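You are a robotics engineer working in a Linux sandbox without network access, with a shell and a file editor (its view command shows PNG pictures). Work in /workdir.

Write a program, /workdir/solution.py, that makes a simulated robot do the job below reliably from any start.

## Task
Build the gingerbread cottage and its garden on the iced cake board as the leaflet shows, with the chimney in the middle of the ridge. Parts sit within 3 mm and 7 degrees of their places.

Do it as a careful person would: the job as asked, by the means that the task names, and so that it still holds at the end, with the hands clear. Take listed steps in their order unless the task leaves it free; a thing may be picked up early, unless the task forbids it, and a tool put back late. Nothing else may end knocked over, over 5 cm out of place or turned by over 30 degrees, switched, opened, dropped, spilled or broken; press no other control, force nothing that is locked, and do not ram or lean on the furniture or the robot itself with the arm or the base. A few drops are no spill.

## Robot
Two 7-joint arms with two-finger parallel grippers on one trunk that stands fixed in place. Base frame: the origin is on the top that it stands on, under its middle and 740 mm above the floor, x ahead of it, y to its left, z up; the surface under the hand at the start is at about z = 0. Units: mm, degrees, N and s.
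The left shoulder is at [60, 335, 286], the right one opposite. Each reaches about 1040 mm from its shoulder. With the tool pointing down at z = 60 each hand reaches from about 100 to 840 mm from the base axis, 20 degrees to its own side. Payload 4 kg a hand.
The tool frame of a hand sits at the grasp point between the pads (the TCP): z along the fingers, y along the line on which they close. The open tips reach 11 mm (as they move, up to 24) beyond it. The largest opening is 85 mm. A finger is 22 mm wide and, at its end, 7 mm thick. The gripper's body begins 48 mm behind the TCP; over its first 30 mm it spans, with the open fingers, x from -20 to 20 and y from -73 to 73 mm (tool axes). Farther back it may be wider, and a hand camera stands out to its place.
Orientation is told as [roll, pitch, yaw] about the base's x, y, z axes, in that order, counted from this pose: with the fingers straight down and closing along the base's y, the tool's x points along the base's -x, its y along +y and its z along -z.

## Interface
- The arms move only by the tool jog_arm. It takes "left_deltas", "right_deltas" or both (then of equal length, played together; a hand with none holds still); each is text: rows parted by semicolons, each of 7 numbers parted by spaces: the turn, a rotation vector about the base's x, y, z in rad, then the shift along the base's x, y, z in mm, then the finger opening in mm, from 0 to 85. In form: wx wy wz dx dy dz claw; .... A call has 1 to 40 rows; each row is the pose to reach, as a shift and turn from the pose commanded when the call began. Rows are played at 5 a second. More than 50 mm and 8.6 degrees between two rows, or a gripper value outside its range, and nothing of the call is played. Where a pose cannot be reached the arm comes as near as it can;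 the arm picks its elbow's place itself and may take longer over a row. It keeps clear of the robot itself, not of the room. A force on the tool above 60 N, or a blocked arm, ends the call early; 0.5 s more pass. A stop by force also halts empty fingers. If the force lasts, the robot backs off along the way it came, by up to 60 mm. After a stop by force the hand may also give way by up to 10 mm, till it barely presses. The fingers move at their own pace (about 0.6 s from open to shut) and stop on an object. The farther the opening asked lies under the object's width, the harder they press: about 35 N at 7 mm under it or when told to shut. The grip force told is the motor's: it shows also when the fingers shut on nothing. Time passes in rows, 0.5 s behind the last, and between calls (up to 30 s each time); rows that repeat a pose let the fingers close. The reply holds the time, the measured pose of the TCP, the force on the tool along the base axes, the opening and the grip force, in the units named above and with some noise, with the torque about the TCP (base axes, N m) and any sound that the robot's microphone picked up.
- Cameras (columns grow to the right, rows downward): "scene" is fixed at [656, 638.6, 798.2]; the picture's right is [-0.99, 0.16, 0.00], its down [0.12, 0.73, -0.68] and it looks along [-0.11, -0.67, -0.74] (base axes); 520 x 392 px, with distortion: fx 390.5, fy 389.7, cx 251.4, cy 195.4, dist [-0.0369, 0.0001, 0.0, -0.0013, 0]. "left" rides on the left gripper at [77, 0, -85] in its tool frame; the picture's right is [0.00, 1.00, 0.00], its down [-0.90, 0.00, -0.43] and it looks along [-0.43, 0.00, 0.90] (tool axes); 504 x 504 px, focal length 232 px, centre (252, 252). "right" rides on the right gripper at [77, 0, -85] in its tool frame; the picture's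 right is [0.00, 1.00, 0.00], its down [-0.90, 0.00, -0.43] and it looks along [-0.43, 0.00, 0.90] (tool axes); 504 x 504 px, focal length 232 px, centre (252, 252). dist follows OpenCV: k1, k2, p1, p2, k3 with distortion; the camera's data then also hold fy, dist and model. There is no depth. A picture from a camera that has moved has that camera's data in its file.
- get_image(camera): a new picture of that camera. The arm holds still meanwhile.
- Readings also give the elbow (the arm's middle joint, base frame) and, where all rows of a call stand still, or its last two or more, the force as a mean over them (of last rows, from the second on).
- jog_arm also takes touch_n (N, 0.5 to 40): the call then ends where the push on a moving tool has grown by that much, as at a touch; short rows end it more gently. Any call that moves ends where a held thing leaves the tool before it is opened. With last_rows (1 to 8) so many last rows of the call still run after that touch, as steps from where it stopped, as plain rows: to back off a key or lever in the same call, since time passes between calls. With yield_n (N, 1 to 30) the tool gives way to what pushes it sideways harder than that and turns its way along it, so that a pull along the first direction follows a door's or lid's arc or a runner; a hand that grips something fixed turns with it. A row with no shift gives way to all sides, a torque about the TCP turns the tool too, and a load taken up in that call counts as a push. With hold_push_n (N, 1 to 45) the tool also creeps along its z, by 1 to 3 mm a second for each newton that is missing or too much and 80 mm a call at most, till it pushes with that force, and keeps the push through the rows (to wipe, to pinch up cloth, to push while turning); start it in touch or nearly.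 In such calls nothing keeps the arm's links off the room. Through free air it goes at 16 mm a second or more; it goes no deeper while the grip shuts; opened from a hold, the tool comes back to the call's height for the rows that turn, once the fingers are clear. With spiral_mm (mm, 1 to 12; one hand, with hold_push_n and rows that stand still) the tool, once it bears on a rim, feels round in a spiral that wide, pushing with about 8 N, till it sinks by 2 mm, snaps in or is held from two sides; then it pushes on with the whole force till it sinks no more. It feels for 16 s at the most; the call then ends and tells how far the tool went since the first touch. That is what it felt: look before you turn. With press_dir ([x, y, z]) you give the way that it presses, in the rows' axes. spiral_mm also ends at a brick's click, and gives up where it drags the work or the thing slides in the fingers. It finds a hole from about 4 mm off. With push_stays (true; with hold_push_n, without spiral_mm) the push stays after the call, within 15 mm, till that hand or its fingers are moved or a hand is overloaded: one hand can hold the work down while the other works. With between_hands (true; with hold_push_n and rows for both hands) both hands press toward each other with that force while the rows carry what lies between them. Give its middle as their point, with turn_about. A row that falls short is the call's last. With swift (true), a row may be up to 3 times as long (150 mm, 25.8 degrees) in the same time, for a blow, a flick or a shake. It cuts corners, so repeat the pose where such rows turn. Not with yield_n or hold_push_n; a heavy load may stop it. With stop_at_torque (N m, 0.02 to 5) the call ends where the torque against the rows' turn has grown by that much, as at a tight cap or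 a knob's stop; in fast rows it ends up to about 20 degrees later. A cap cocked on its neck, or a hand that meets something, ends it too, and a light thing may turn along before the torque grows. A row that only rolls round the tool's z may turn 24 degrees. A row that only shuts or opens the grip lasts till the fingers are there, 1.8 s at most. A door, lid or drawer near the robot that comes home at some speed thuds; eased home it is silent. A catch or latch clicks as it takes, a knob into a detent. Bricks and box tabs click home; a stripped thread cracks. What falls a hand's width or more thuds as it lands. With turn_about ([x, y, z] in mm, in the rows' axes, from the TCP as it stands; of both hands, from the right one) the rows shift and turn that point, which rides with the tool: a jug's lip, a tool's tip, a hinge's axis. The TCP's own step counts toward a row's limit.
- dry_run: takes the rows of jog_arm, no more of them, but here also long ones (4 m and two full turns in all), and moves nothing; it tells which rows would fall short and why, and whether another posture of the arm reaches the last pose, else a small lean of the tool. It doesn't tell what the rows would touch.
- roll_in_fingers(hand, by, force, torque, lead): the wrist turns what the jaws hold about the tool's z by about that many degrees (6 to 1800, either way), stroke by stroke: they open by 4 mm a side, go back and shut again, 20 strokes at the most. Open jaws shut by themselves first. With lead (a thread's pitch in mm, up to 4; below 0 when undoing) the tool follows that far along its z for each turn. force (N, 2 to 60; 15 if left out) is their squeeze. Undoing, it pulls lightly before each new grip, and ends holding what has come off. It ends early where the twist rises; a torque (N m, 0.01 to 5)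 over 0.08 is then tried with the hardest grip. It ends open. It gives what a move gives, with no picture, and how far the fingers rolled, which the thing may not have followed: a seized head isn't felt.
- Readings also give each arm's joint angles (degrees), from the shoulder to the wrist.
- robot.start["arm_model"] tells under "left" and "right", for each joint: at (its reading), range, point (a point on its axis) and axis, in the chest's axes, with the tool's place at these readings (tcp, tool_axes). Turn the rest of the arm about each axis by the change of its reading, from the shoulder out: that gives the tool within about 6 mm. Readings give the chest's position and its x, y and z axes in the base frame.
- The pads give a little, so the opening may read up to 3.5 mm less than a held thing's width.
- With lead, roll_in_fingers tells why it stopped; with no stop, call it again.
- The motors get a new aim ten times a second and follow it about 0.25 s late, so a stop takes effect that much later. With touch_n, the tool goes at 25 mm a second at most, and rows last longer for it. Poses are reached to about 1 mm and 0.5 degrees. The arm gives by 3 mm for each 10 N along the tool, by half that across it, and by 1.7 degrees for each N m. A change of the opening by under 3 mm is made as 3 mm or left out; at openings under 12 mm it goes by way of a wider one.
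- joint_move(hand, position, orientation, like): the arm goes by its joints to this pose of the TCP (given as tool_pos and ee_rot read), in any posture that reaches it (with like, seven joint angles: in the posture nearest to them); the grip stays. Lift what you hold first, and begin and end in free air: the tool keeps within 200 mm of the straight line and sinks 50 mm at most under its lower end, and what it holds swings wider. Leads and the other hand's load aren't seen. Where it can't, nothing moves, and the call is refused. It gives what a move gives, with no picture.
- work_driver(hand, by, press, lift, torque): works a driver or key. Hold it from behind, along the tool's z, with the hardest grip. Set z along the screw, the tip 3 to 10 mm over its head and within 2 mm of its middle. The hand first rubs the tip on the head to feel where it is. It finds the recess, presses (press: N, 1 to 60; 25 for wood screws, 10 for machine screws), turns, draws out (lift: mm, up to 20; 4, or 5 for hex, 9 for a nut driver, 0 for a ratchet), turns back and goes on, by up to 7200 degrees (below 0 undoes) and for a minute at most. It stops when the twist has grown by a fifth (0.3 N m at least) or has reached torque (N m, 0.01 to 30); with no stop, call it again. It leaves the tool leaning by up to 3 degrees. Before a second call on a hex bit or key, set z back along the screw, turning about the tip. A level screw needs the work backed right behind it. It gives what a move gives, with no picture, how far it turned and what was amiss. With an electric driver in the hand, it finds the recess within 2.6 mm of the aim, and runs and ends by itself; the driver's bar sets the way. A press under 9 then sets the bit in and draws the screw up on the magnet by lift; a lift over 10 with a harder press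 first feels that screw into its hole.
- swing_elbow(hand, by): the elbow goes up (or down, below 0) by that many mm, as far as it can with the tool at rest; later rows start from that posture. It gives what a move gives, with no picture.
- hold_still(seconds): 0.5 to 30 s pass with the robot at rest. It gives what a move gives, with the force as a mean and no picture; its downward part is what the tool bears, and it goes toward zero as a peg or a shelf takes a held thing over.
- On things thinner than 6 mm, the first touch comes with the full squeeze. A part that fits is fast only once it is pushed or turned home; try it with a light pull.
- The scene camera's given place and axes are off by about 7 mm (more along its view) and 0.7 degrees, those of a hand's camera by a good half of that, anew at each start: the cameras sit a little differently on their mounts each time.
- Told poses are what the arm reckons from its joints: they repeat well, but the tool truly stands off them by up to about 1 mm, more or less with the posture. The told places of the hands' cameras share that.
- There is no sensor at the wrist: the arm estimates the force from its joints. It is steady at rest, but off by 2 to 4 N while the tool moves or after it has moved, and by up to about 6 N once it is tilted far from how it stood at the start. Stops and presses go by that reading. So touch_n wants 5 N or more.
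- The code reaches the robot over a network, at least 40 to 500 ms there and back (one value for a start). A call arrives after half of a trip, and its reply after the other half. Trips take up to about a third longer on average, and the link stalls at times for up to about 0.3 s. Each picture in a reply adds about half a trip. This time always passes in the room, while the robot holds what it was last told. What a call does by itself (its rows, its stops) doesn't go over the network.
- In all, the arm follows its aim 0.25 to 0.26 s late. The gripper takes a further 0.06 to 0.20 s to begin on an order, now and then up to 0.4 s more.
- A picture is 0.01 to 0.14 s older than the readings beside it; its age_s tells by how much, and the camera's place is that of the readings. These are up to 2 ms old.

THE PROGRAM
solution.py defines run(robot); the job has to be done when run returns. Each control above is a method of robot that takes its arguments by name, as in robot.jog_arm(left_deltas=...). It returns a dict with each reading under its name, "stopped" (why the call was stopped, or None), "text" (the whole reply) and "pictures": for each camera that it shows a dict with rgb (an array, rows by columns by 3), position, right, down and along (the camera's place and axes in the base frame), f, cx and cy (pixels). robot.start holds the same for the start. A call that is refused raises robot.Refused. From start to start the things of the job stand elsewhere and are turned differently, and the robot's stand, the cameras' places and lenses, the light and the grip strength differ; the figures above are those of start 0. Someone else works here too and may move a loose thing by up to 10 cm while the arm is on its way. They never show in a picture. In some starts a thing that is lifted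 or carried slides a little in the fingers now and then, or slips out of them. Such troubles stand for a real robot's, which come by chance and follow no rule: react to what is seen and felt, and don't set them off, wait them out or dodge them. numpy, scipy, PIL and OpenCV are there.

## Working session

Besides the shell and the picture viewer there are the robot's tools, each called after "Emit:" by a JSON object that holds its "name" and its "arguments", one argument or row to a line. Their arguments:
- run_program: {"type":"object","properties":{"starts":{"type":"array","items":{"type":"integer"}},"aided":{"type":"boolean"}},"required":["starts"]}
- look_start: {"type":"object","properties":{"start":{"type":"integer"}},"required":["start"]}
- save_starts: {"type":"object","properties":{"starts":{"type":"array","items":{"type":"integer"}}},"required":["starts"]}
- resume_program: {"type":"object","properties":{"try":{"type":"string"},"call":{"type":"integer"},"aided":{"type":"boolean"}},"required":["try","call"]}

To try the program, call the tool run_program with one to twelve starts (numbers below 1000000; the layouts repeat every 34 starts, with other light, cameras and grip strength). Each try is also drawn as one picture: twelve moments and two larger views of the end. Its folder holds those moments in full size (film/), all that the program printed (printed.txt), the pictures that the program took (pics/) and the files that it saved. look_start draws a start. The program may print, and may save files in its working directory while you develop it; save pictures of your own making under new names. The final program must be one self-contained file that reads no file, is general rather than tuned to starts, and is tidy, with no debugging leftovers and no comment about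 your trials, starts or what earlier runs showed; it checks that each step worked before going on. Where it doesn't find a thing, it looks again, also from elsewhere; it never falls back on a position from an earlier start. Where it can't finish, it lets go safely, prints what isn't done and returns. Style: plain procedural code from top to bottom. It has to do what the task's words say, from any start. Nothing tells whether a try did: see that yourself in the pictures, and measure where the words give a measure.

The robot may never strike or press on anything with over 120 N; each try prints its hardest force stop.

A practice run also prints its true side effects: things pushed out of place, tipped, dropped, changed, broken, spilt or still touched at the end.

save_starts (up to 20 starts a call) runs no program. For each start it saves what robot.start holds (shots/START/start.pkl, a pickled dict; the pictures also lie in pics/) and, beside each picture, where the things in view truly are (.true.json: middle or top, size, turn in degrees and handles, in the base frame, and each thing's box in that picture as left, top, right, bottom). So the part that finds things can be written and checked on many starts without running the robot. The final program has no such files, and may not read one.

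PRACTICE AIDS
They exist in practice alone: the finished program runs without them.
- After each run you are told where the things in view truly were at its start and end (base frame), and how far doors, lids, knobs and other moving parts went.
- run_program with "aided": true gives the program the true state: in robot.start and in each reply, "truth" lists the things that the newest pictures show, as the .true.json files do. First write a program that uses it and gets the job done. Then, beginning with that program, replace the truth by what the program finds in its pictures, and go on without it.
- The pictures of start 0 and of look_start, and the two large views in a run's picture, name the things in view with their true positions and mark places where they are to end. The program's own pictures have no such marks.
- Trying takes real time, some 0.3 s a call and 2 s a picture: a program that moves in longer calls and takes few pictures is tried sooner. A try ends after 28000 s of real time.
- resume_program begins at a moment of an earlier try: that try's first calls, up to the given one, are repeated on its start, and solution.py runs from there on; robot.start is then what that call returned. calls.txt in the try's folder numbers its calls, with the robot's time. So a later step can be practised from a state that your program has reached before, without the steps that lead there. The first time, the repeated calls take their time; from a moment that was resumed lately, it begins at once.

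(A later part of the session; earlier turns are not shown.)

```bash
cd /workdir && cat src/c_vision.py src/d_motion.py
```

```text
# ---------------------------------------------------------------- seeing

# Hues as (red - green, green - blue, blue). An edge is sought along the difference of its two sides' hues,
# or, where they are alike, as a step in the shading.
HUES = {'brown': (70, 45, 0), 'green': (-65, 75, 0), 'red': (130, 0, 0), 'wood': (40, 62, 0),
        'rail': (38, 40, 0), 'icing': (0, 0, 0), 'mat': (0, 0, 0), 'snow': (0, 0, 110)}
OUTLINED = ('brown', 'green', 'red', 'snow', 'rail')


def view_of(picture, correction=np.eye(4)):
    """A picture with its camera's pose, and its colours split into hues and shading."""
    pose = shift(*picture['position'])
    pose[:3, :3] = Rotation.from_matrix(np.array([picture[k] for k in ('right', 'down', 'along')]).T).as_matrix()
    red, green, blue = np.moveaxis(picture['rgb'].astype(np.float32), 2, 0)
    return dict(told=pose, pose=pose @ correction, rgb=picture['rgb'], hands=[],
                hues=np.dstack([red - green, green - blue, blue, 2 * np.log(red + 20)]),
                focal=np.array([picture['f'], picture.get('fy', picture['f'])]),
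                centre=np.array([picture['cx'], picture['cy']]), bulge=picture.get('dist', [0.0])[0])


def project(view, points):
    local = apply(inv(view['pose']), points)
    flat = local[..., :2] / np.maximum(local[..., 2:], 1.0)
    spread = np.minimum((flat ** 2).sum(-1, keepdims=True), 2.0)
    return flat * (1 + view['bulge'] * spread) * view['focal'] + view['centre'], local[..., 2]


def rays(view, pixels):
    flat = (np.asarray(pixels, float) - view['centre']) / view['focal']
    flat = flat / (1 + view['bulge'] * (flat ** 2).sum(-1, keepdims=True))
    return np.c_[flat, np.ones(len(flat))] @ view['pose'][:3, :3].T


def within(view, pixels, margin=2):
    rows, columns = view['rgb'].shape[:2]
    return ((pixels > margin) & (pixels < (columns - 1 - margin, rows - 1 - margin))).all(-1)


def sample(image, pixels):
    flat = pixels.reshape(-1, 2).astype(np.float32)
    padded = np.pad(flat, ((0, -len(flat) % 500 + 500), (0, 0))).reshape(-1, 500, 2)
    values = cv2.remap(image, padded, None, cv2.INTER_LINEAR, borderMode=cv2.BORDER_REPLICATE)
    return values.reshape(padded.size // 2, -1)[:len(flat)].reshape(pixels.shape[:-1] + image.shape[2:])


def cast(bodies, origin, directions):
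    """For each ray the depth, the body's number and the colour of the first thing that it meets."""
    depth = np.full(len(directions), np.inf)
    owner = np.full(len(directions), -1)
    colour = np.full(len(directions), 'none', dtype='U5')
    units = directions / norm(directions, axis=1, keepdims=True)
    for number, body in enumerate(bodies):
        for solid in (solid for solid in body['prisms'] if solid['colour'] != 'lens'):
            pose = body['pose'] @ solid['at']
            middle = apply(pose, (solid['low'] + solid['high']) / 2) - origin
            near = np.flatnonzero(middle @ middle - (units @ middle) ** 2 < norm(solid['high'] - solid['low']) ** 2 / 4)
            if not len(near):
                continue
            start = (origin - pose[:3, 3]) @ pose[:3, :3]
            way = directions[near] @ pose[:3, :3] + 1e-9
            first, second = (solid['low'] - start) / way, (solid['high'] - start) / way
            enter = np.maximum(np.minimum(first, second).max(1), 0)
            leave = np.maximum(first, second).min(1)
            keep = (enter < leave) & (enter < depth[near])
            near, way, enter, leave = near[keep], way[keep][:, ::2], enter[keep], leave[keep]
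            corner = solid['outline'] - start[::2]
            side = np.roll(corner, -1, 0) - corner
            cross = way[:, :1] * side[:, 1] - way[:, 1:] * side[:, 0] + 1e-12
            reach = (corner[:, 0] * side[:, 1] - corner[:, 1] * side[:, 0]) / cross
            share = (corner[:, 0] * way[:, 1:] - corner[:, 1] * way[:, :1]) / cross
            valid = (share >= 0) & (share <= 1) & (reach > enter[:, None] - 1e-4) & (reach < leave[:, None] + 1e-4)
            hit = np.where(inside(corner, way * enter[:, None]), enter, np.where(valid, reach, np.inf).min(1))
            better = hit < depth[near]
            depth[near[better]], owner[near[better]], colour[near[better]] = hit[better], number, solid['colour']
    return depth, owner, colour


def outline_points(view, bodies, others):
    """Points on the edges that the view shows of the bodies, with their normals and what changes across them."""
    solids = [(number, body['pose'], solid) for number, body in enumerate(bodies)
              for solid in body['prisms'] if solid['colour'] in OUTLINED]
    starts, ends = (np.vstack([apply(pose, solid[key]) for _, pose, solid in solids]) for key in ('starts', 'ends'))
    owners = np.concatenate([[number] * len(solid['starts']) for number, _, solid in solids])
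    (a, deep_a), (b, deep_b) = project(view, starts), project(view, ends)
    length = norm(b - a, axis=1)
    counts = np.where((deep_a > 20) & (deep_b > 20) & (length > 1.5), 1.7 * np.sqrt(length) - 1, 0).astype(int)
    edge = np.repeat(np.arange(len(counts)), counts)
    share = (np.arange(len(edge)) - np.repeat(np.cumsum(counts) - counts, counts) + 1.0) / (counts[edge] + 1)
    points = starts[edge] + share[:, None] * (ends - starts)[edge]
    pixels, deep = project(view, points)
    keep = within(view, pixels, 6)
    edge, points, pixels, deep = edge[keep], points[keep], pixels[keep], deep[keep]
    normals = (b - a)[edge][:, ::-1] * (1, -1) / length[edge, None]
    probes = pixels[:, None] + np.array([-2.0, -0.2, 0.2, 2.0])[:, None] * normals[:, None]
    found = cast(bodies + others + view['hands'], view['pose'][:3, 3], rays(view, probes.reshape(-1, 2)))
    depth, owner, colour = (value.reshape(-1, 4) for value in found)
    hue = np.array([HUES.get(name, (np.nan,) * 3) for name in colour.ravel()], float).reshape(-1, 4, 3)
    own = (owner[:, 1:3] == owners[edge, None]) & (abs(depth[:, 1:3] - deep[:, None]) < 3) & np.isin(colour[:, 1:3], OUTLINED)
    shown = own.any(1) & (depth[:, 1:3].min(1) > deep - 3)
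    outward = np.where(own[:, :1], 1.0, -1.0)
    contrast = (hue[:, 1] - hue[:, 2]) * outward
    beside = abs(((hue[:, ::3] - hue[:, 1:3]) * contrast[:, None]).sum(2)).max(1)
    coloured = (norm(contrast, axis=1) > 34) & (beside < 0.3 * (contrast ** 2).sum(1))
    shaded = np.isin(colour, ('brown', 'rail')).all(1) & (len(bodies) == 1 and 'kind' in bodies[0])
    contrast = np.c_[contrast * coloured[:, None], ~coloured]
    keep = shown & (coloured | shaded)
    return points[keep], (normals * outward)[keep], contrast[keep]


def steps_at(view, pixels, normals, contrast, width):
    """How much of the expected edge the picture shows within a width round each pixel."""
    inner, outer = (sample(view['hues'], pixels + side * width / 2 * normals) for side in (-1, 1))
    step = ((inner - outer) * contrast).sum(-1) / (contrast ** 2).sum(-1)
    return np.where(contrast[..., 3] > 0, abs(step), step)


def edge_offsets(view, pixels, normals, contrast, reach):
    """How far along each normal the picture shows the expected edge, and whether it shows one."""
    offsets = np.arange(-reach, reach + 0.01, 0.5)
    step = steps_at(view, pixels + offsets[:, None, None] * normals, normals, contrast, 1.5).T
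    peak = (step[:, 1:-1] >= step[:, :-2]) & (step[:, 1:-1] > step[:, 2:])
    best = 1 + (peak * step[:, 1:-1] * np.exp(-0.5 * (offsets[1:-1] / reach) ** 2)).argmax(1)
    rows = np.arange(len(best))
    before, top, after = step[rows, best - 1], step[rows, best], step[rows, best + 1]
    fine = np.clip((after - before) / (4 * top - 2 * before - 2 * after + 1e-9), -0.5, 0.5)
    return offsets[best] + 0.5 * fine, peak[rows, best - 1] & (top > 0.14)


def slopes(view, frame, points, normals):
    """How the points move along their normals, in pixels, with each of the frame's six motions."""
    local, pixels = apply(inv(frame), points), project(view, points)[0]
    return np.transpose([((project(view, apply(frame @ twist(step), local))[0] - pixels) * normals).sum(1) / 0.01
                         for step in 0.01 * np.eye(6)])


def fit(view, bodies, others, frame, slack, reaches=(4, 2.5, 2)):
    """The change of pose that lays the bodies' edges on the picture's, and the share of the outline that then matches.

    slack holds the expected errors along and about the frame's axes."""
    change, moved, slack = np.eye(4), np.zeros(7), np.r_[slack, 0.3]
    for reach in reaches:
        points, normals, contrast = outline_points(view, [dict(body, pose=change @ body['pose']) for body in bodies], others)
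        if len(points) < 8:
            return np.eye(4), 0.0
        pixels, deep = project(view, points)
        coloured, blur = contrast[:, 3] == 0, np.hypot(0.7, 0.35 * view['focal'][0] / deep)
        misses, seen = edge_offsets(view, pixels, normals, contrast, reach)
        rows, misses = np.c_[slopes(view, change @ frame, points, normals), coloured] / blur[:, None], misses / blur
        moved[6], step = 0.0, np.zeros(7)
        for width in np.geomspace(reach, max(reach / 4, 0.6), 6):
            weights = seen * np.where(coloured, 1.0, 0.6) / (1 + ((misses - rows @ step) / width) ** 2) ** 2
            step = np.linalg.solve((rows.T * weights) @ rows + np.diag(slack ** -2.0), (rows.T * weights) @ misses - moved / slack ** 2)
        moved += step
        change = change @ frame @ twist(step[:6]) @ inv(frame)
    counted = np.where(coloured, 1.0, 0.2)
    return change, counted @ (seen & (abs(misses - rows @ step) < 1.1)) / counted.sum()


def scan(view, part, others, frame, span):
    """The slide and turn in the frame's xz plane that suit the picture best, and by how many edge points they do better."""
    points, normals, contrast = outline_points(view, [part], others)
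    if len(points) < 8:
        return np.eye(4), 0.0
    local, line = apply(inv(frame), points), np.linspace(-span, span, 21)
    slides = np.stack(np.meshgrid(line, 0, line), -1).reshape(-1, 3)
    scores = []
    for angle in line:
        pixels = project(view, apply(frame, apply(turn(Y, angle), local) + slides[:, None]))[0]
        shown = np.clip(steps_at(view, pixels, normals, contrast, 2.5) / 0.3 - 0.3, 0, 1) @ np.where(contrast[:, 3] > 0, 0.6, 1.7)
        scores.append(shown - np.hypot(norm(slides * (0.35, 0, 0.15), axis=1), 0.45 * angle))
    scores = np.array(scores)
    angle, slide = np.unravel_index(scores.argmax(), scores.shape)
    return frame @ shift(*slides[slide]) @ turn(Y, line[angle]) @ inv(frame), scores.max() - scores[10, len(slides) // 2]


def marks_of(bodies):
    """Points spread through the green and brown prisms, as the bodies stand."""
    marks = []
    for body in bodies:
        for solid in body['prisms']:
            if solid['colour'] in ('green', 'brown'):
                cells = [np.linspace(a, b, 2 * int((b - a) / 16 + 1) + 1)[1::2] for a, b in zip(solid['low'], solid['high'])]
                points = np.stack(np.meshgrid(*cells), -1).reshape(-1, 3)
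                points = apply(body['pose'] @ solid['at'], points[inside(solid['outline'], points[:, ::2])])
                marks += [(solid['colour'], point) for point in points]
    return marks


def colour_mask(view, colour):
    red, green, blue = np.moveaxis(view['rgb'].astype(np.float32), 2, 0)
    warm, yellow = (red - green) / (red + green + blue + 30), (green - blue) / (red + green + blue + 30)
    if colour == 'green':
        return np.clip(np.minimum(-warm, yellow) / 0.08, 0, 1)
    return np.clip(np.minimum(warm - 0.06, warm - 0.75 * yellow) / 0.05, 0, 1) * (yellow > 0.3 * warm)


def search(views, bodies, middle, spans, yaws, step):
    """The pose round a point at which the bodies, given about their origin, match the colours best."""
    marks = marks_of(bodies)
    border = int(max(norm(point[:2]) for _, point in marks) / step) + 2
    xs, ys = (mid + step * np.arange(-(span // step) - border, span // step + border + 1) for mid, span in zip(middle, spans))
    maps = {}
    for colour, level in {(colour, int(point[2] // 15)) for colour, point in marks}:
        grid = np.stack(np.meshgrid(xs, ys, [middle[2] + 15 * level + 6], indexing='ij'), -1)[:, :, 0]
        total, seen = 0.0, 0.0
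        for view in views:
            pixels, deep = project(view, grid)
            shown = within(view, pixels) & (deep > 50)
            total, seen = total + shown * sample(colour_mask(view, colour), pixels), seen + shown
        evidence = (total / np.maximum(seen, 1)).astype(np.float32)
        maps[colour, level] = cv2.GaussianBlur(evidence, None, 4 / step) - cv2.GaussianBlur(evidence, None, 24 / step)
    best = (-np.inf, None)
    for yaw in yaws:
        offsets = np.rint(apply(turn(Z, yaw), [point for _, point in marks])[:, :2] / step).astype(int) + border
        score = sum(maps[colour, int(point[2] // 15)][i:i + len(xs) - 2 * border, j:j + len(ys) - 2 * border]
                    for (colour, point), (i, j) in zip(marks, offsets)) / len(marks)
        i, j = np.unravel_index(score.argmax(), score.shape)
        if score[i, j] > best[0]:
            best = (score[i, j], shift(xs[i + border], ys[j + border], middle[2]) @ turn(Z, yaw))
    return best[1]


# ---------------------------------------------------------------- moving

HANDS = {'left': 1, 'right': -1}
DOWN = np.diag([-1.0, 1.0, -1.0, 1.0])
UPPER_ARM, FOREARM, WRIST = 421.0, 314.0, 309.5


def tool_pose(reply, hand):
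    pose = shift(*reply[hand + '_tool_pos'])
    pose[:3, :3] = Rotation.from_euler('xyz', reply[hand + '_ee_rot'], degrees=True).as_matrix()
    return pose @ DOWN


def roll_of(tool, elbow):
    """The wrist's roll: the angle from the camera's side of the tool to the elbow's. It cannot pass through 0."""
    local = apply(inv(tool), elbow)
    return np.degrees(np.arctan2(local[..., 1], local[..., 0])) % 360


def posture(job, hand, tool):
    """The room that the joints have left at this pose of the tool, in degrees, and the wrist's roll."""
    wrist = tool[:3, 3] - WRIST * tool[:3, 2]
    span = norm(wrist - job['shoulder'][hand])
    ahead = (wrist - job['shoulder'][hand]) / span
    along = (span ** 2 + UPPER_ARM ** 2 - FOREARM ** 2) / (2 * span)
    if along >= UPPER_ARM:
        return -90.0, 180.0
    outward = np.cross(Z, ahead) / norm(np.cross(Z, ahead))
    swivel = np.arange(-30, 61, 10.0)
    bulge = np.outer(np.cos(np.radians(swivel)), np.cross(ahead, outward))
    bulge += np.outer(np.sin(np.radians(swivel)), HANDS[hand] * outward)
    elbows = job['shoulder'][hand] + along * ahead + np.sqrt(UPPER_ARM ** 2 - along ** 2) * bulge
    bend = np.degrees(np.arccos((span ** 2 - UPPER_ARM ** 2 - FOREARM ** 2) / (2 * UPPER_ARM * FOREARM)))
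    pitch = np.degrees(np.arccos(np.clip((wrist - elbows) @ tool[:3, 2] / FOREARM, -1, 1)))
    roll = roll_of(tool, elbows)
    room = np.minimum(np.minimum(117 - pitch, pitch - 8), (172 - abs(roll - 180)) / 2) - 0.15 * abs(swivel - 10)
    return min(room.max(), bend - 12, 145 - bend), roll[room.argmax()]


def line(a, b, spin=0.0, pace=35.0):
    """Poses from a to b that start and end softly and turn about the vertical by about spin."""
    x, y, z, w = Rotation.from_matrix(b[:3, :3] @ a[:3, :3].T).as_quat()
    spin += (2 * np.degrees(np.arctan2(z, w)) - spin + 180) % 360 - 180
    rest = untwist(turn(Z, -spin) @ b @ inv(a))[3:]
    rows = int(max(norm(b[:3, 3] - a[:3, 3]) / pace, (abs(spin) + norm(rest)) / 6.5)) + 2
    poses = []
    for share in np.arange(1, rows + 1) / rows:
        share -= 0.28 * np.sin(2 * np.pi * share) / (2 * np.pi)
        pose = turn(Z, spin * share) @ turn(rest, share) @ a
        pose[:3, 3] = a[:3, 3] + share * (b[:3, 3] - a[:3, 3])
        poses.append(pose)
    return poses


def play(job, hand, poses, opening=None, **options):
    """Sends the hand through the poses and tells whether it got to the end of them."""
    arm = job[hand]
    arm['opening'] = opening or arm['opening']
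    for first in range(0, len(poses), 40):
        rows = [np.r_[np.radians(untwist(pose @ inv(arm['aim']))[3:]), pose[:3, 3] - arm['aim'][:3, 3], arm['opening']]
                for pose in poses[first:first + 40]]
        text = '; '.join(' '.join('%.5f' % value for value in row) for row in rows)
        job['reply'] = job['robot'].jog_arm(**{hand + '_deltas': text}, **options)
        arm['aim'], tool = poses[first:first + 40][-1], tool_pose(job['reply'], hand)
        if job['reply']['stopped'] or max(apart(tool, arm['aim'])) > 3:
            arm['aim'] = tool
            return False
    return True


def glide(job, hand, target, pace=20.0, **options):
    return play(job, hand, line(job[hand]['aim'], target, pace=pace) + [target], **options)


def set_fingers(job, hand, opening):
    play(job, hand, [job[hand]['aim']] * 2, opening)


def carried(job, hand):
    """The hand and what it holds, in the tool's frame."""
    bodies = [dict(pose=np.eye(4), prisms=gripper_prisms(job[hand]['opening']))]
    return bodies + [dict(pose=part['held'], prisms=part['prisms']) for part in job['parts'] if part['on'] == hand]


def scenery(job, *without):
    """All that stands still, but for the given bodies."""
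    bodies = [job['rack'], job['board']] + [part for part in job['parts'] if part['on'] in ('rack', 'board', 'table')]
    return [body for body in bodies if not any(body is other for other in without)]


def route(job, hand, start, roll, target, movers, obstacles):
    """The lowest way up, across and down that keeps well clear of everything."""
    spin = posture(job, hand, target)[1] - roll
    for level in max(start[2, 3], target[2, 3]) + np.arange(0, 250, 15):
        a, b = shift(z=level - start[2, 3]) @ start, shift(z=level - target[2, 3]) @ target
        across = line(a, b, spin)
        if clearance(movers, [a] + across, obstacles, 22) > 20:
            break
    return line(start, a) + across + line(b, target)


def travel(job, hand, target):
    """Takes the hand to the target over the top of things, once the other hand is out of its way."""
    other = 'right' if hand == 'left' else 'left'
    if not job[other]['parked']:
        park(job, other)
    start = job[hand]['aim']
    roll = roll_of(start, job['reply'][hand + '_elbow'])
    job[hand]['parked'] = False
    return play(job, hand, route(job, hand, start, roll, target, carried(job, hand), scenery(job)) + [target])


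def rest_pose(hand):
    return shift(430, 500 * HANDS[hand], 280) @ turn(Z, 90 * HANDS[hand]) @ DOWN


def reset_posture(job, hand):
    """Goes to the hand's resting place by the joints, so that the elbow ends up and a little outward."""
    rest = rest_pose(hand)
    job['reply'] = job['robot'].joint_move(hand=hand, position=rest[:3, 3].tolist(), orientation=[0, 0, 90 * HANDS[hand]],
                                           like=[-35, 25, -30, 90, 15, 75, 100])
    job[hand].update(aim=tool_pose(job['reply'], hand) if job['reply']['stopped'] else rest, parked=True)


def park(job, hand):
    start = job[hand]['aim']
    roll = roll_of(start, job['reply'][hand + '_elbow'])
    play(job, hand, route(job, hand, start, roll, rest_pose(hand), carried(job, hand), scenery(job)))
    reset_posture(job, hand)
```

```bash
cd /workdir && cat src/e_find.py src/f_plan.py
```

```text
# ---------------------------------------------------------------- finding things

def look(job, camera):
    """A new view. The pose of the camera's hand, and of what it holds, is taken from it."""
    picture = job['robot'].get_image(camera=camera)['pictures'][camera]
    view = view_of(picture, job[camera]['correction'] if camera in HANDS else np.eye(4))
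    if camera in HANDS:
        job[camera]['aim'] = view['told'] @ inv(job[camera]['mount'])
    for hand in HANDS:
        view['hands'].append(dict(pose=job[hand]['aim'], prisms=gripper_prisms(job['reply'][hand + '_finger_gap'] + 1)))
        for part in held_by(job, hand):
            part['pose'] = job[hand]['aim'] @ part['held']
    return view


def all_but(job, bodies):
    return [body for body in [job['rack'], job['board']] + job['parts'] if not any(body is other for other in bodies)]


def group(job, base):
    """The board or the rack with the parts that stand in it."""
    return [job[base]] + [part for part in job['parts'] if part['on'] == base]


def level(job, base):
    """Takes out the small tilt and lift that fits leave in the board or the rack."""
    pose = job[base]['pose']
    flat = shift(pose[0, 3], pose[1, 3], BOARD_TOP if base == 'board' else MAT_TOP) @ turn(Z, heading(pose))
    move(group(job, base), flat @ inv(pose))


def seek(job, base, views, span=None):
    """The change of pose that brings the board or the rack to where its colours show, anywhere or within a span."""
    last = job[base]['pose']
    bodies = [dict(body, pose=inv(last) @ body['pose']) for body in group(job, base)]
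    if span:
        yaws = heading(last) + np.arange(-span // 4, span // 4 + 1)
        return search(views, bodies, last[:3, 3], (span, span), yaws, 2) @ inv(last)
    return search(views, bodies, (475, 0, last[2, 3]), (325, 500), range(0, 360, 2), 4) @ inv(last)


def locate(job, base, view, slack=(3, 3, 0.8, 0.25, 0.25, 1)):
    """Fits the board or the rack to a hand's view, also if it has been moved, and tells whether it is there."""
    level(job, base)
    bodies = group(job, base)
    others = all_but(job, bodies)
    change, match = fit(view, bodies, others, job[base]['pose'], slack, (5, 3, 2, 2))
    if match < 0.65:
        jump = seek(job, base, [view], 120)
        elsewhere = [dict(body, pose=jump @ body['pose']) for body in bodies]
        rest, better = fit(view, elsewhere, others, elsewhere[0]['pose'], slack, (7, 5, 3, 2, 2))
        if better > match + 0.1:
            change, match = rest @ jump, better
    if match > 0.47:
        move(bodies, change)
    return match > 0.47


def calibrate(job, hand):
    """Finds how the camera sits on the hand, from views of the board with the hand turned four ways."""
    side, loose, sightings = HANDS[hand], (6, 6, 4, 1, 1, 2), []
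    for x, y, yaw in [(30, 80, 55), (-50, 70, 140), (0, 0, 220), (-20, 20, 295)] * 4:
        middle = job['board']['pose'][:2, 3]
        travel(job, hand, shift(middle[0] + x, middle[1] + side * y, 150) @ turn(Z, side * yaw) @ DOWN)
        view = look(job, hand)
        if not locate(job, 'board', view, loose):
            move(group(job, 'board'), seek(job, 'board', [view, look(job, 'scene')]))
            continue
        sightings = sightings[-3:] + [(view['told'], inv(view['pose']) @ job['board']['pose'], tool_pose(job['reply'], hand))]
        level(job, 'board')

        def misses(values):
            board = job['board']['pose'] @ shift(*values[6:8]) @ turn(Z, values[8])
            errors = [untwist(inv(board) @ told @ twist(values[:6]) @ seen) * (1, 1, 1, 1.5, 1.5, 3) for told, seen, _ in sightings]
            return np.r_[np.ravel(errors), values[:6] * (0.08, 0.08, 0.08, 0.6, 0.6, 0.6)]

        best = least_squares(misses, np.zeros(9))
        if len(sightings) == 4 and abs(best.fun).max() < 1.8:
            job[hand]['correction'] = twist(best.x[:6])
            job[hand]['mount'][:3, 3] = np.mean([(inv(tool) @ told)[:3, 3] for told, _, tool in sightings], axis=0)
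            move(group(job, 'board'), shift(*apply(job['board']['pose'], np.r_[best.x[6:8], 0]) - job['board']['pose'][:3, 3]))
            return
    raise RuntimeError('the cake board could not be seen steadily')


def middle_of(part):
    """The pose of a part's middle."""
    dots = dots_of([dict(part, pose=np.eye(4))])
    return part['pose'] @ shift(*(dots.min(0) + dots.max(0)) / 2)


def refit(job, part, view, frame, slack, span=10):
    """Fits one part by itself, also if it has slid in the frame's xz plane, and tells whether it is there."""
    others = all_but(job, [part])
    change, match = fit(view, [part], others, frame, slack, (6, 4, 2.5, 2))
    jump, gain = scan(view, dict(part, pose=change @ part['pose']), others, change @ frame, span)
    if gain > 4:
        jump = jump @ change
        rest, better = fit(view, [dict(part, pose=jump @ part['pose'])], others, jump @ frame, np.maximum(slack, (1.5, 0, 1.5, 0, 1.5, 0)))
        if better > match - 0.05:
            change, match = rest @ jump, better
    if match > 0.45:
        move([part], change)
    return match > 0.45


def vantages(job, hand, part, tool):
    """Free places round a pose of the tool, in the order of how well the camera shows from them how the part stands."""
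    arm, ranked = job[hand], []
    for x, y, z in np.stack(np.meshgrid((0, 45, -45), (40, -40, 80, -80), (0, 45)), -1).reshape(-1, 3):
        spot = shift(*apply(turn(Z, heading(tool)), (x, y, z))) @ tool
        if posture(job, hand, spot)[0] < 2 or clearance(carried(job, hand), [spot], scenery(job), 22) < 21:
            continue
        view = dict(arm['lens'], pose=spot @ arm['mount'] @ arm['correction'], hands=[dict(carried(job, hand)[0], pose=spot)])
        points, normals, contrast = outline_points(view, [part], all_but(job, [part]))
        rows = slopes(view, middle_of(part), points, normals) * np.where(contrast[:, 3:] > 0, 0.3, 1.0)
        doubt = np.sqrt(np.diag(inv(rows.T @ rows + np.eye(6) / 9)))
        ranked.append((doubt @ (1.5, 1, 1, 0.5, 1, 0.7) + norm((x, y, z)) / 400, spot))
    return [spot for _, spot in sorted(ranked, key=lambda entry: entry[0])] or [shift(z=45) @ tool]


def resting_poses(job, spot):
    """The poses in which the chimney can stand or lie with its middle over a spot."""
    on_mat = distance([dict(job['rack'], prisms=job['rack']['prisms'][:1])], np.array([[spot[0], spot[1], MAT_TOP / 2]]), 1) == 0
    return [shift(spot[0], spot[1], on_mat * MAT_TOP + height) @ turn(Z, yaw) @ rest @ shift(z=-20)
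            for rest, height, turns in ((np.eye(4), 20, 180), (turn(Y, 88.4), 15.6, 360), (turn(X, 88.4), 11.6, 360))
            for yaw in range(0, turns, 12)]


def spot_chimney(job, view):
    """Looks on the free table and mat for colours of the chimney and tells whether it is there."""
    chimney, eye = job['chimney'], view['pose'][:3, 3]
    others = all_but(job, [chimney])
    rows, columns = view['rgb'].shape[:2]
    grid = np.stack(np.meshgrid(np.arange(1, columns, 3), np.arange(1, rows, 3)), -1)
    colours = cast(others + view['hands'], eye, rays(view, grid.reshape(-1, 2)))[2].reshape(grid.shape[:2])
    free = cv2.erode(np.isin(colours, ('wood', 'mat')).astype(np.uint8), np.ones((3, 3)))
    free = cv2.resize(free, (columns, rows), interpolation=cv2.INTER_NEAREST)
    blue = view['hues'][..., 2]
    grey = np.median(blue[1::3, 1::3][colours == 'mat']) if (colours == 'mat').any() else 110.0
    brown, snow = colour_mask(view, 'brown'), np.clip((blue / grey - 1.2) / 0.3, 0, 1)
    odd = cv2.morphologyEx(free * (np.maximum(brown, snow) > 0.5), cv2.MORPH_OPEN, np.ones((5, 5)))
    evidence = np.dstack([2 * brown - 1, np.where(free, 2 * snow - 1, -2 * brown)]).astype(np.float32)
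    found = []
    for stats, pixel in list(zip(*cv2.connectedComponentsWithStats(odd)[2:]))[1:]:
        ray = rays(view, [pixel])[0]
        depth = (25 - eye[2]) / ray[2]
        scale = view['focal'][0] / depth
        if not 150 < stats[4] / scale ** 2 < 5000:
            continue
        spot = eye + depth * ray
        for slip in (20, 5):
            pose, share = overlay_best(view, evidence, resting_poses(job, spot), scale, slip)
            spot = apply(pose, (0, 0, 20))
        trial = dict(chimney, pose=pose)
        change, match = fit(view, [trial], others, shift(*spot), (3, 3, 1, 0.7, 0.7, 6), (4, 3, 2, 2))
        if share > 0.35 and match > 0.5:
            found.append((share + match, change @ pose))
    if found:
        chimney.update(pose=max(found, key=lambda entry: entry[0])[1], on='table')
    return bool(found)


def overlay_best(view, evidence, poses, scale, slip):
    """Of the chimney's poses, each shifted by up to slip, the one that covers its colours best, and how well."""
    spot, eye = apply(poses[0], (0, 0, 20)), view['pose'][:3, 3]
    half, margin = int(45 * scale), int(slip * scale) + 1
    middle = np.rint(project(view, spot)[0])
    window = cv2.merge([cv2.getRectSubPix(layer, (2 * (half + margin) + 1,) * 2, tuple(middle)) for layer in cv2.split(evidence)])
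    pixels = middle + np.stack(np.meshgrid(*[np.arange(-half, half + 1)] * 2), -1)
    directions, best = rays(view, pixels.reshape(-1, 2)), (-np.inf, poses[0], 0.0)
    for pose in poses:
        colours = cast([dict(pose=pose, prisms=CHIMNEY)], eye, directions)[2].reshape(pixels.shape[:2])
        pattern = np.dstack([colours == 'brown', colours == 'snow']).astype(np.float32)
        _, score, _, corner = cv2.minMaxLoc(cv2.matchTemplate(window, pattern, cv2.TM_CCORR))
        if score > best[0]:
            height = apply(pose, (0, 0, 20))[2] - eye[2]
            a, b = (ray * height / ray[2] for ray in rays(view, [middle, middle + corner - margin]))
            best = (score, shift(*(b - a)) @ pose, score / max(pattern.sum(), 1))
    return best[1:]


def survey(job):
    """Looks over the table from one place after another till the chimney shows."""
    for x, y in ((190, 280), (190, 0), (20, 280), (190, -280), (20, -280), (20, 0), (130, 480), (130, -480),
                 (230, 140), (230, -140), (80, 140), (80, -140)):
        hand = 'left' if y >= 0 else 'right'
        spot = shift(*apply(job['rack']['pose'], (x, y, 230)))
        tools = [spot @ turn(Z, heading(job['rack']['pose']) + HANDS[hand] * yaw) @ DOWN for yaw in (180, 135, 90)]
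        tools = [tool for tool in tools if posture(job, hand, tool)[0] > 2]
        if tools and travel(job, hand, tools[0]):
            view = look(job, hand)
            locate(job, 'board', view)
            if locate(job, 'rack', view) and spot_chimney(job, view):
                return
    raise RuntimeError('the chimney could not be found')


# ---------------------------------------------------------------- choosing a hand and a grip

def grips_of(part):
    """The ways to hold a part: the tool's pose in the part's frame, the width between the pads and a cost."""
    kind, ways = part['kind'], []
    if kind == 'chimney':
        ways += [(yaw, tilt, height, 32 if yaw % 180 else 24, (3 if yaw % 180 else 0) + (height - 27) / 2)
                 for yaw in (0, 90, 180, 270) for tilt in (0, 20, -20) for height in (27, 37)]
        ways += [(yaw, tilt, 31, 32 if yaw % 180 else 24, 0)
                 for yaw in (0, 90, 180, 270) for tilt in (35, -35, 45, -45, 55, -55, 70, -70, 90, -90)]
    else:
        ways += [(yaw, tilt, KINDS[kind][2] + 9 + abs(tilt) / 9, THICK, 0)
                 for yaw in (0, 180) for tilt in (0, 12, -12, 24, -24, 36, -36)]
    if kind == 'cat':
        ways += [(yaw, tilt, 44, 26, 0) for yaw in (90, 270) for tilt in (0, 15, -15)]
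    return [(shift(z=height) @ turn(Z, yaw) @ turn(Y, tilt) @ shift(z=14.5 if abs(tilt) < 30 or width == THICK else 20) @ DOWN,
             width, cost + abs(tilt) / 4) for yaw, tilt, height, width, cost in ways]


def goals_of(kind, place):
    """The poses on the board at which a part may be let go, each with a cost."""
    if kind == 'roof slab':
        return [(on_roof(np.sign(place[0, 3]), lean), (33 - lean) / 1.5) for lean in (33, 25, 17)]
    return [(place, 0.0), (place @ HALF, 0.0)]


def hover_height(kind):
    """How far above its place a part hangs clear of what will guide it."""
    return {'door gable': 66, 'window gable': 66, 'upper tree half': 74, 'roof slab': 22, 'chimney': 18}.get(kind, 16)


def make_plan(job, parts, base, goals, hover):
    """The best way to bring one of the parts to one of the goals, which are given in the frame of the body base."""
    options = []
    for part in parts:
        for grip, width, grip_cost in grips_of(part):
            for goal, goal_cost in goals:
                take, leave = part['pose'] @ grip, base['pose'] @ goal @ grip
                if max(take[2, 2], leave[2, 2]) > -0.4:
                    continue
                for hand in HANDS:
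                    ends = [take, shift(z=70) @ take, leave, shift(z=hover + 50) @ leave]
                    room = min(posture(job, hand, tool)[0] for tool in ends)
                    rival = rest_pose('right' if hand == 'left' else 'left')[:2, 3]
                    apartness = min(norm(tool[:2, 3] - WRIST * share * tool[:2, 2] - rival) for tool in ends for share in (0, 1))
                    if room > 2 and apartness > 210:
                        cost = grip_cost + goal_cost + 60 / room + (3 if job[hand]['parked'] else 0)
                        cost += max(-HANDS[hand] * take[1, 3], 0) / 25
                        options.append(dict(cost=cost, hand=hand, part=part, grip=grip, width=width, base=base, goal=goal,
                                            hover=hover))
    best = None
    for option in sorted(options, key=lambda option: option['cost']):
        if best and option['cost'] > best['cost']:
            break
        hand = [dict(pose=np.eye(4), prisms=gripper_prisms(option['width'] + 7))]
        ends = [option['part']['pose'] @ option['grip'], base['pose'] @ option['goal'] @ option['grip']]
        gap = clearance(hand, [shift(z=z) @ tool for tool in ends for z in (0, 25, 50)], scenery(job, option['part']), 12)
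        option['cost'] += 60 / max(gap, 0.01) - 5
        if gap > 2 and (not best or option['cost'] < best['cost']):
            best = option
    return best


def stops_for(job, part):
    """Free places in the rack's frame where a part can wait: between rails, or on the mat for the chimney."""
    if part['kind'] == 'chimney':
        lying = inv(shift(part['pose'][0, 3], part['pose'][1, 3], dots_of([part])[:, 2].min())) @ part['pose']
        stops = [shift(x, y) @ turn(Z, yaw) @ lying for x in (40, 120) for y in (370, -370) for yaw in range(0, 360, 30)]
    else:
        stops = [other['home'] @ flip for other in job['parts'] for flip in (np.eye(4), HALF)
                 if other['kind'] != 'chimney' and KINDS[other['kind']][1] >= 120]
    others = [body for body in scenery(job, part) if body is not job['rack']]
    return [stop for stop in stops if distance(others, apply(job['rack']['pose'] @ stop @ inv(part['pose']), dots_of([part])), 15) == 15]


def plan_by_way_of_rack(job, part, goals, hover):
    """A plan that sets the part down where it can be taken again for one of the goals."""
    stops = []
    for stop in stops_for(job, part):
        waiting = dict(part, pose=job['rack']['pose'] @ stop)
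        later = dict(job, parts=[waiting if other is part else other for other in job['parts']])
        plan = make_plan(later, [waiting], job['board'], goals, hover)
        if plan:
            stops.append((stop, plan['cost']))
    return make_plan(job, [part], job['rack'], stops, 18)
```

```bash
cd /workdir && cat src/g_task.py src/z_dev.py; cat dev.py brief.py check.py
```

```text
# ---------------------------------------------------------------- taking and placing

def top_of(body):
    return dots_of([body])[:, 2].max()


def refit(job, part, views, slack, reaches=(4, 2.5, 2)):
    """Fits one part by itself and tells whether the pictures agree."""
    found = fit(views, [part], all_but(job, [part]), slack, reaches)
    if found['match'] > 0.45 and found['count'] > 8:
        move([part], found['change'])
        return True
    return False


def squeeze(job, hand, width):
    """Shuts the fingers just enough for a light hold, for gingerbread breaks under a full one."""
    for under in (0.5, 0.55, 0.6, 0.65, 0.7, 0.7, 0.75) if width == THICK else (0.3, 0.6, 0.9, 1.2, 1.5, 1.8, 2.2, 2.6):
        set_fingers(job, hand, width - under)
        if job['reply'][hand + '_grasp_force'] > 2.2:
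            return True
        set_fingers(job, hand, width + 7)
    return False


def take(job, plan):
    hand, part, grip = plan['hand'], plan['part'], plan['grip']
    job[hand]['opening'] = plan['width'] + 7
    rise = shift(z=top_of(part) + 50 - (part['pose'] @ grip)[2, 3])
    aside = shift(y=35) if plan['width'] == THICK else np.eye(4)
    travel(job, hand, shift(z=15) @ rise @ part['pose'] @ grip @ aside)
    view = look(job, hand)
    if part['on'] in ('rack', 'board') and not locate(job, part['on'], view):
        return False
    if not refit(job, part, [view], (2, 1, 0.3, 1.5, 0.5, 0.7)):
        return False
    glide(job, hand, rise @ part['pose'] @ grip)
    if not glide(job, hand, part['pose'] @ grip, touch_n=10) or not squeeze(job, hand, plan['width']):
        glide(job, hand, rise @ part['pose'] @ grip)
        return False
    slip = untwist(grip_error(job, plan))
    part.update(on=hand, held=inv(twist(slip * (1, 0, 1, 0, 1, 0))) @ inv(grip))
    look(job, hand)
    return glide(job, hand, shift(z=20) @ job[hand]['aim'], pace=8)


def grip_error(job, plan):
    return inv(plan['part']['pose'] @ plan['grip']) @ tool_pose(job['reply'], plan['hand'])


def put(job, plan):
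    hand, part = plan['hand'], plan['part']
    name = 'board' if plan['base'] is job['board'] else 'rack'
    hover = shift(z=plan['hover'])
    for _ in range(4):
        target = hover @ plan['base']['pose'] @ plan['goal'] @ inv(part['held'])
        travel(job, hand, target)
        view = look(job, hand)
        if not locate(job, name, view):
            continue
        if refit(job, part, [view], (1, 0.7, 1, 0.5, 0.7, 0.3)):
            part['held'] = inv(job[hand]['tool']) @ part['pose']
        seat = plan['base']['pose'] @ plan['goal'] @ inv(part['held'])
        if max(apart(hover @ seat, target)) < 6:
            break
    else:
        return False
    glide(job, hand, hover @ seat)
    glide(job, hand, shift(z=0.8 if part['kind'] == 'roof slab' else 0.2) @ seat, pace=5, touch_n=9)
    if part['kind'] == 'roof slab':
        play(job, hand, [job[hand]['aim'] @ shift(x=x) for x in (0.9, 1.8, 1.8, 0.9, 0, -0.9, -1.8, -1.8, -0.9, 0, 0)])
    view = look(job, hand)
    refit(job, part, [view], (1, 0.7, 1, 0.5, 0.7, 0.3))
    let_go(job, plan, name)
    return True


def let_go(job, plan, name):
    hand, part = plan['hand'], plan['part']
    part.update(on=name, pose=plan['base']['pose'] @ plan['goal'])
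    if part['kind'] == 'roof slab' and name == 'board':
        side = np.sign(plan['goal'][0, 3])
        edge = (0, THICK / 2, 88)
        sink = apply(job['board']['pose'] @ on_roof(side, 35), edge) - apply(part['pose'], edge)
        opening = 14 + max(norm(sink) / 4 - 1, 0)
        set_fingers(job, hand, opening)
        back = shift(*(-part['pose'][:3, 1] * (opening - THICK) / 2 + sink + 6 * part['pose'][:3, 2]))
        glide(job, hand, back @ job[hand]['aim'], pace=4)
        glide(job, hand, shift(*(25 * part['pose'][:3, 2])) @ job[hand]['aim'], pace=4)
        part['pose'] = job['board']['pose'] @ on_roof(side)
    else:
        set_fingers(job, hand, plan['width'] + 7)
    tips = job[hand]['aim'][2, 3] - 30
    glide(job, hand, shift(z=max(top_of(part) + 15 - tips, 15)) @ job[hand]['aim'], pace=10)


def inspect(job, plan):
    hand, part = plan['hand'], plan['part']
    name = part['on']
    spots = [shift(z=z) @ job[hand]['aim'] @ shift(y=y) for z in (30, 60, 0) for y in (50, -50)]
    spots = [spot for spot in spots if posture(job, hand, spot)[0] > 2 and clearance(carried(job, hand), [spot], scenery(job), 22) > 20]
    if spots:
        travel(job, hand, spots[0])
    view = look(job, hand)
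    return locate(job, name, view) and refit(job, part, [view], (1.5, 1, 1.5, 3, 1, 1))


def start_job(robot):
    rack, parts = rack_and_parts()
    job = dict(robot=robot, reply=robot.start, rack=rack, parts=parts, shoulder={},
               board=dict(pose=np.eye(4), prisms=board_prisms()))
    for hand in HANDS:
        tool = tool_pose(robot.start, hand)
        job[hand] = dict(aim=tool, opening=14.0, parked=False, correction=np.eye(4),
                         mount=inv(tool) @ view_of(robot.start['pictures'][hand])['told'])
        job['shoulder'][hand] = np.add(robot.start['chest position'], robot.start['arm_model'][hand]['point'][1])
    return job


def run(robot):
    job = start_job(robot)
    views = [view_of(picture) for picture in robot.start['pictures'].values()]
    for hand in HANDS:
        reset_posture(job, hand)
    views.append(look(job, 'scene'))
    for name in ('board', 'rack'):
        level(job, name)
        seek(job, name, views)
    for hand in ('right', 'left'):
        calibrate(job, hand)
    for hand in ('left', 'right'):
        travel(job, hand, job['rack']['pose'] @ shift(130, 200 * HANDS[hand], 200) @ turn(Z, 90 * HANDS[hand]) @ DOWN)
        view = look(job, hand)
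        seek(job, 'rack', [view], 30)
        locate(job, 'rack', view)
    for kind, place in STEPS:
        if kind == 'chimney':
            find_chimney(job)
        for attempt in range(4):
            free = [part for part in job['parts'] if part['kind'] == kind and part['on'] != 'board']
            if not free:
                break
            goals, hover = goals_of(kind, place), hover_height(kind)
            plan = make_plan(job, free, job['board'], goals, hover) or plan_by_way_of_rack(job, free[0], goals, hover)
            if not take(job, plan):
                continue
            if not put(job, plan):
                raise RuntimeError('put')
            inspect(job, plan)
            if plan['base'] is job['board']:
                break
    for hand in HANDS:
        park(job, hand)


# ================================================================ DEV HARNESS
import pickle, time, traceback
LOG = open('log.txt', 'w')
REC = dict(views=[], fits=[], truth=[])
DEV = dict(job=None, calls=0, t0=time.time())
np.set_printoptions(precision=2, suppress=True, linewidth=200)
def say(*a):
    print(DEV['calls'], *a, file=LOG, flush=True)
def nm(b):
    return b.get('kind') or ('board' if b is DEV['job']['board'] or b['prisms'] is DEV['job']['board']['prisms'] else 'rack')
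def true_of(part):
    T = [t for t in DEV.get('truth', []) if part['kind'].split()[-1] in t['name'] and part['kind'].split()[0] in t['name']]
    d = dots_of([dict(part, pose=np.eye(4))]); c = apply(part['pose'], (d.min(0) + d.max(0)) / 2)
    if not T: return 'unseen'
    t = min(T, key=lambda t: norm(t['centre'] - c))
    e = (t['centre'] - c) @ part['pose'][:3, :3]
    return 'true-est %s yaw %.0f tilt %s' % (e.round(1), (t['yaw'] - heading(part['pose']) + 90) % 180 - 90, t['tilt'])
class Proxy:
    def __init__(s, r): s.r = r; s.start = r.start; s.Refused = r.Refused
    def __getattr__(s, n):
        def f(**k):
            DEV['calls'] += 1
            try: r = getattr(s.r, n)(**k)
            except s.r.Refused as e:
                say('REFUSED', n, e); raise
            if 'truth' in r:
                DEV['truth'] = r['truth']; REC['truth'].append((DEV['calls'], r['truth']))
            if r.get('stopped'): say('  STOPPED', n, r['stopped'], r.get('left_force'), r.get('right_force'))
            if r.get('heard'): say('  HEARD', r['heard'])
            if n == 'jog_arm':
                for h in HANDS:
                    j = r[h + '_joint angles']
                    if h + '_deltas' in k and (j[1] < 6 or max(abs(j[0]), abs(j[2]), abs(j[4]), abs(j[6])) > 170 or abs(j[5]) > 115): say('  JOINTS', h, j)
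                    if h + '_deltas' in k and DEV['job'] and any(p['on'] == h for p in DEV['job']['parts']) and r[h + '_grasp_force'] < 2: say('  LOWGRIP', r[h + '_grasp_force'], r[h + '_finger_gap'])
            return r
        return f
def hook(name, show):
    f = globals()[name]
    def g(*a, **k):
        r = f(*a, **k); show(r, *a, **k); return r
    globals()[name] = g
def slim(b): return {k: v for k, v in b.items() if k != 'prisms'} | dict(name=nm(b))
def on_look(v, job, cam):
    v['id'] = len(REC['views'])
    REC['views'].append(dict(call=DEV['calls'], cam=cam, view={k: x for k, x in v.items() if k not in ('hues', 'hand')}, tools={h: job[h]['tool'] for h in HANDS},
        gaps={h: job['reply'][h + '_finger_gap'] for h in HANDS}, bodies=[slim(b) for b in [job['rack'], job['board']] + job['parts']], truth=DEV.get('truth')))
    for p in job['parts']:
        if p['on'] in HANDS: say('  view', v['id'], 'held', p['kind'], true_of(p), 'F', job['reply'][p['on'] + '_grasp_force'])
def on_fit(r, views, bodies, others, slack, reaches=None):
    REC['fits'].append(dict(views=[v.get('id') for v in views], bodies=[slim(b) for b in bodies], others=[slim(b) for b in others], slack=slack, reaches=reaches, result=r))
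    b = bodies[0]
    say('  fit', len(REC['fits']) - 1, 'v', [v.get('id') for v in views], nm(b), 'm %.2f n %d' % (r['match'], r['count']), r['moved'], true_of(dict(b, pose=r['change'] @ b['pose'])) if 'kind' in b else '')
def on_plan(r, job, parts, base, goals, hover):
    if job is DEV['job']: say('PLAN', parts[0]['kind'], r and (r['hand'], nm(base), 'tilt %.0f w %s cost %.0f' % (np.degrees(np.arccos(-r['grip'][2, 2])), r['width'], r['cost'])), 't', job['reply']['t'], 'real %.0f' % (time.time() - DEV['t0']))
hook('start_job', lambda j, r: DEV.update(job=j))
hook('look', on_look); hook('fit', on_fit); hook('make_plan', on_plan)
hook('search', lambda r, *a, **k: say('  SEARCH', round(float(r[0]), 2), r[1][:2, 3], round(heading(r[1]))))
hook('calibrate', lambda r, job, h: say('CALIB', h, untwist(job[h]['correction'])))
hook('set_fingers', lambda r, job, h, o: o < 32 and o not in (14, 31) and say('  fingers', round(o, 2), job['reply'][h + '_finger_gap'], job['reply'][h + '_grasp_force']))
hook('take', lambda r, job, plan: say(' TAKE', r))
hook('put', lambda r, job, plan: say(' PUT', r))
hook('inspect', lambda r, job, plan: say(' INSPECT', r, 'off', untwist(inv(plan['base']['pose'] @ (on_roof(np.sign(plan['goal'][0, 3])) if plan['part']['kind'] == 'roof slab' and plan['base'] is job['board'] else plan['goal'])) @ plan['part']['pose'])))
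if 'find_chimney' not in globals():
    def find_chimney(job):
        for hand, u, v, yaw in (('right', 170, -250, -180), ('left', 170, 0, 180), ('left', 170, 300, 180)):
            travel(job, hand, job['rack']['pose'] @ shift(u, v, 250) @ turn(Z, yaw) @ DOWN); look(job, hand)
        look(job, 'scene')
        c = [t for _, T in REC['truth'] for t in T if 'chim' in t['name']][-1]
        P = shift(*c['centre']) @ turn(Z, c['yaw']) @ (turn(Y, 90) if c['tilt'] > 45 else np.eye(4)) @ shift(z=-20)
        job['parts'].append(dict(kind='chimney', pose=P, prisms=CHIMNEY, on='table'))
real_run = run
def run(robot):
    try: real_run(Proxy(robot))
    except Exception: say(traceback.format_exc())
    finally:
        say('END real %.0f' % (time.time() - DEV['t0']))
        for c in ('scene', 'left', 'right'):
            r = robot.get_image(camera=c)
            if 'truth' in r: REC['truth'].append((-1, r['truth']))
        pickle.dump(REC, open('rec.pkl', 'wb'))
import glob,pickle,sys,time,os
def load(files=None):
    G={}
    for f in files or sorted(glob.glob('/workdir/src/[a-y]_*.py')):
        exec(compile(open(f).read(),f,'exec'),G)
    return G
def overlay(G,view,bodies,others,k=3,crop=None):
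    import cv2,numpy as np
    im=cv2.resize(view['rgb'],None,fx=k,fy=k,interpolation=cv2.INTER_CUBIC)
    pts,n,c=G['outline_points'](view,bodies,others)
    if len(pts):
        px=G['project'](view,pts)[0];off,seen=G['edge_offsets'](view,px,n,c,2)
        for p,d,s,cc in zip(px,off,seen,c):
            q=((p+0.5)*k-0.5).round().astype(int)
            cv2.circle(im,tuple(q),1,((0,255,0) if cc[3] else (0,255,255)) if s and abs(d)<0.9 else ((255,255,0) if cc[3] else (255,0,255)),-1)
    if crop: im=im[crop[1]*k:crop[3]*k,crop[0]*k:crop[2]*k]
    return im
def recload(run):
    return pickle.load(open(run+'/rec.pkl','rb'))
def review(G,R,i):
    """rebuild view i with hues and hand"""
    import numpy as np
    V=R['views'][i];v=dict(V['view'])
    r,g,b=np.moveaxis(v['rgb'].astype(np.float32),2,0);v['hues']=np.dstack([r-g,g-b,b,2*np.log(r+20)])
    v['hands']=[dict(pose=V['tools'][h],prisms=G['gripper_prisms'](V['gaps'][h]+1)) for h in V['tools']]
    return v
def rebody(G,b):
    b=dict(b);n=b['name']
    if n=='board': b['prisms']=G.setdefault('_bp',None) or G['board_prisms']();G['_bp']=b['prisms']
    elif n=='rack': b['prisms']=G.setdefault('_rp',None) or G['rack_and_parts']()[0]['prisms'];G['_rp']=b['prisms']
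    elif n=='chimney': b['prisms']=G['CHIMNEY']
    else: b['prisms']=[G['prism'](G['KINDS'][n][0],7.0,'brown')]
    return b
def showfit(G,R,k,zoom=2,crop=None,after=True):
    F=R['fits'][k];bs=[rebody(G,b) for b in F['bodies']];os_=[rebody(G,b) for b in F['others']]
    if after: G['move'](bs,F['result']['change'])
    return [overlay(G,review(G,R,i),bs,os_,zoom,crop) for i in F['views']]
"""Shows only the notable lines of a try's log."""
import sys,re,numpy as np
for run in sys.argv[1:]:
    print('==',run);plan=None
    for l in open(run+'/log.txt'):
        l=l.rstrip();show=False
        if 'PLAN' in l: plan=l;continue
        if re.search('STOPPED|HEARD|JOINTS|LOWGRIP|REFUSED|False|Error|Traceback|File|NOTE',l): show=True
        m=re.search(r'true-est \[([^\]]*)\]',l)
        if m and np.abs(np.array(m.group(1).split(),float)).max()>2.4: show=True
        m=re.search(r' m ([\d.]+) n (\d+)',l)
        if m and float(m.group(1))<0.6: show=True
        if show:
            if plan: print(plan[:110]);plan=None
            print(re.sub(r' +',' ',l)[:170])
"""End-state check of tries against the truth that the harness recorded."""
import sys,pickle,numpy as np,re,glob
sys.path.insert(0,'/workdir')
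from dev import load
G=load();shift,turn,apply,inv,Z=(G[k] for k in('shift','turn','apply','inv','Z'))
def centre(kind):
    pr=G['CHIMNEY'] if kind=='chimney' else [G['prism'](G['KINDS'][kind][0],7.,'brown')]
    d=G['dots_of']([dict(pose=np.eye(4),prisms=pr)]);return (d.min(0)+d.max(0))/2
def same(kind,name): return kind.split()[-1] in name and kind.split()[0] in name
def judge(T):
    b=[t for t in T if 'board' in t['name']][0];B=shift(*b['centre'][:2],23)@turn(Z,b['yaw']);out=[]
    for kind,place in G['STEPS']:
        P=B@place;c=apply(P,centre(kind));C=[t for t in T if same(kind,t['name'])]
        if not C: out.append((kind,None,None,None));continue
        t=min(C,key=lambda t:np.linalg.norm(t['centre']-c))
        out.append((kind,np.linalg.norm(t['centre']-c),(t['yaw']-G['heading'](P)+90)%180-90,abs(t.get('tilt',0)-(45 if 'slab' in kind else 0)) if 'tilt' in t else 0))
    return out
def show(o):
    bad=[f"{k}: unseen" if d is None else f"{k}: {d:.1f}mm yaw {y:.0f} tilt {t}" for k,d,y,t in o if d is None or d>2.6 or abs(y)>5 or t>5]
    ok=[x for x in o if x[1] is not None]
    return ('BAD '+'; '.join(bad) if bad else 'OK')+'  | worst %.1f mm (%s), yaw %.0f, tilt %.0f'%(max(x[1] for x in ok),max(ok,key=lambda x:x[1])[0],max(abs(x[2]) for x in ok),max(x[3] for x in ok))
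if __name__=='__main__':
  for run in sys.argv[1:]:
    R=pickle.load(open(run+'/rec.pkl','rb'))
    L=[T for c,T in R['truth'] if c==-1]
    T=list({(t['name'],tuple(t['centre'])):t for X in L for t in X}.values())
    print(run,show(judge(T)) if T else 'no truth',open(run+'/log.txt').read().strip().split('\n')[-1])
```

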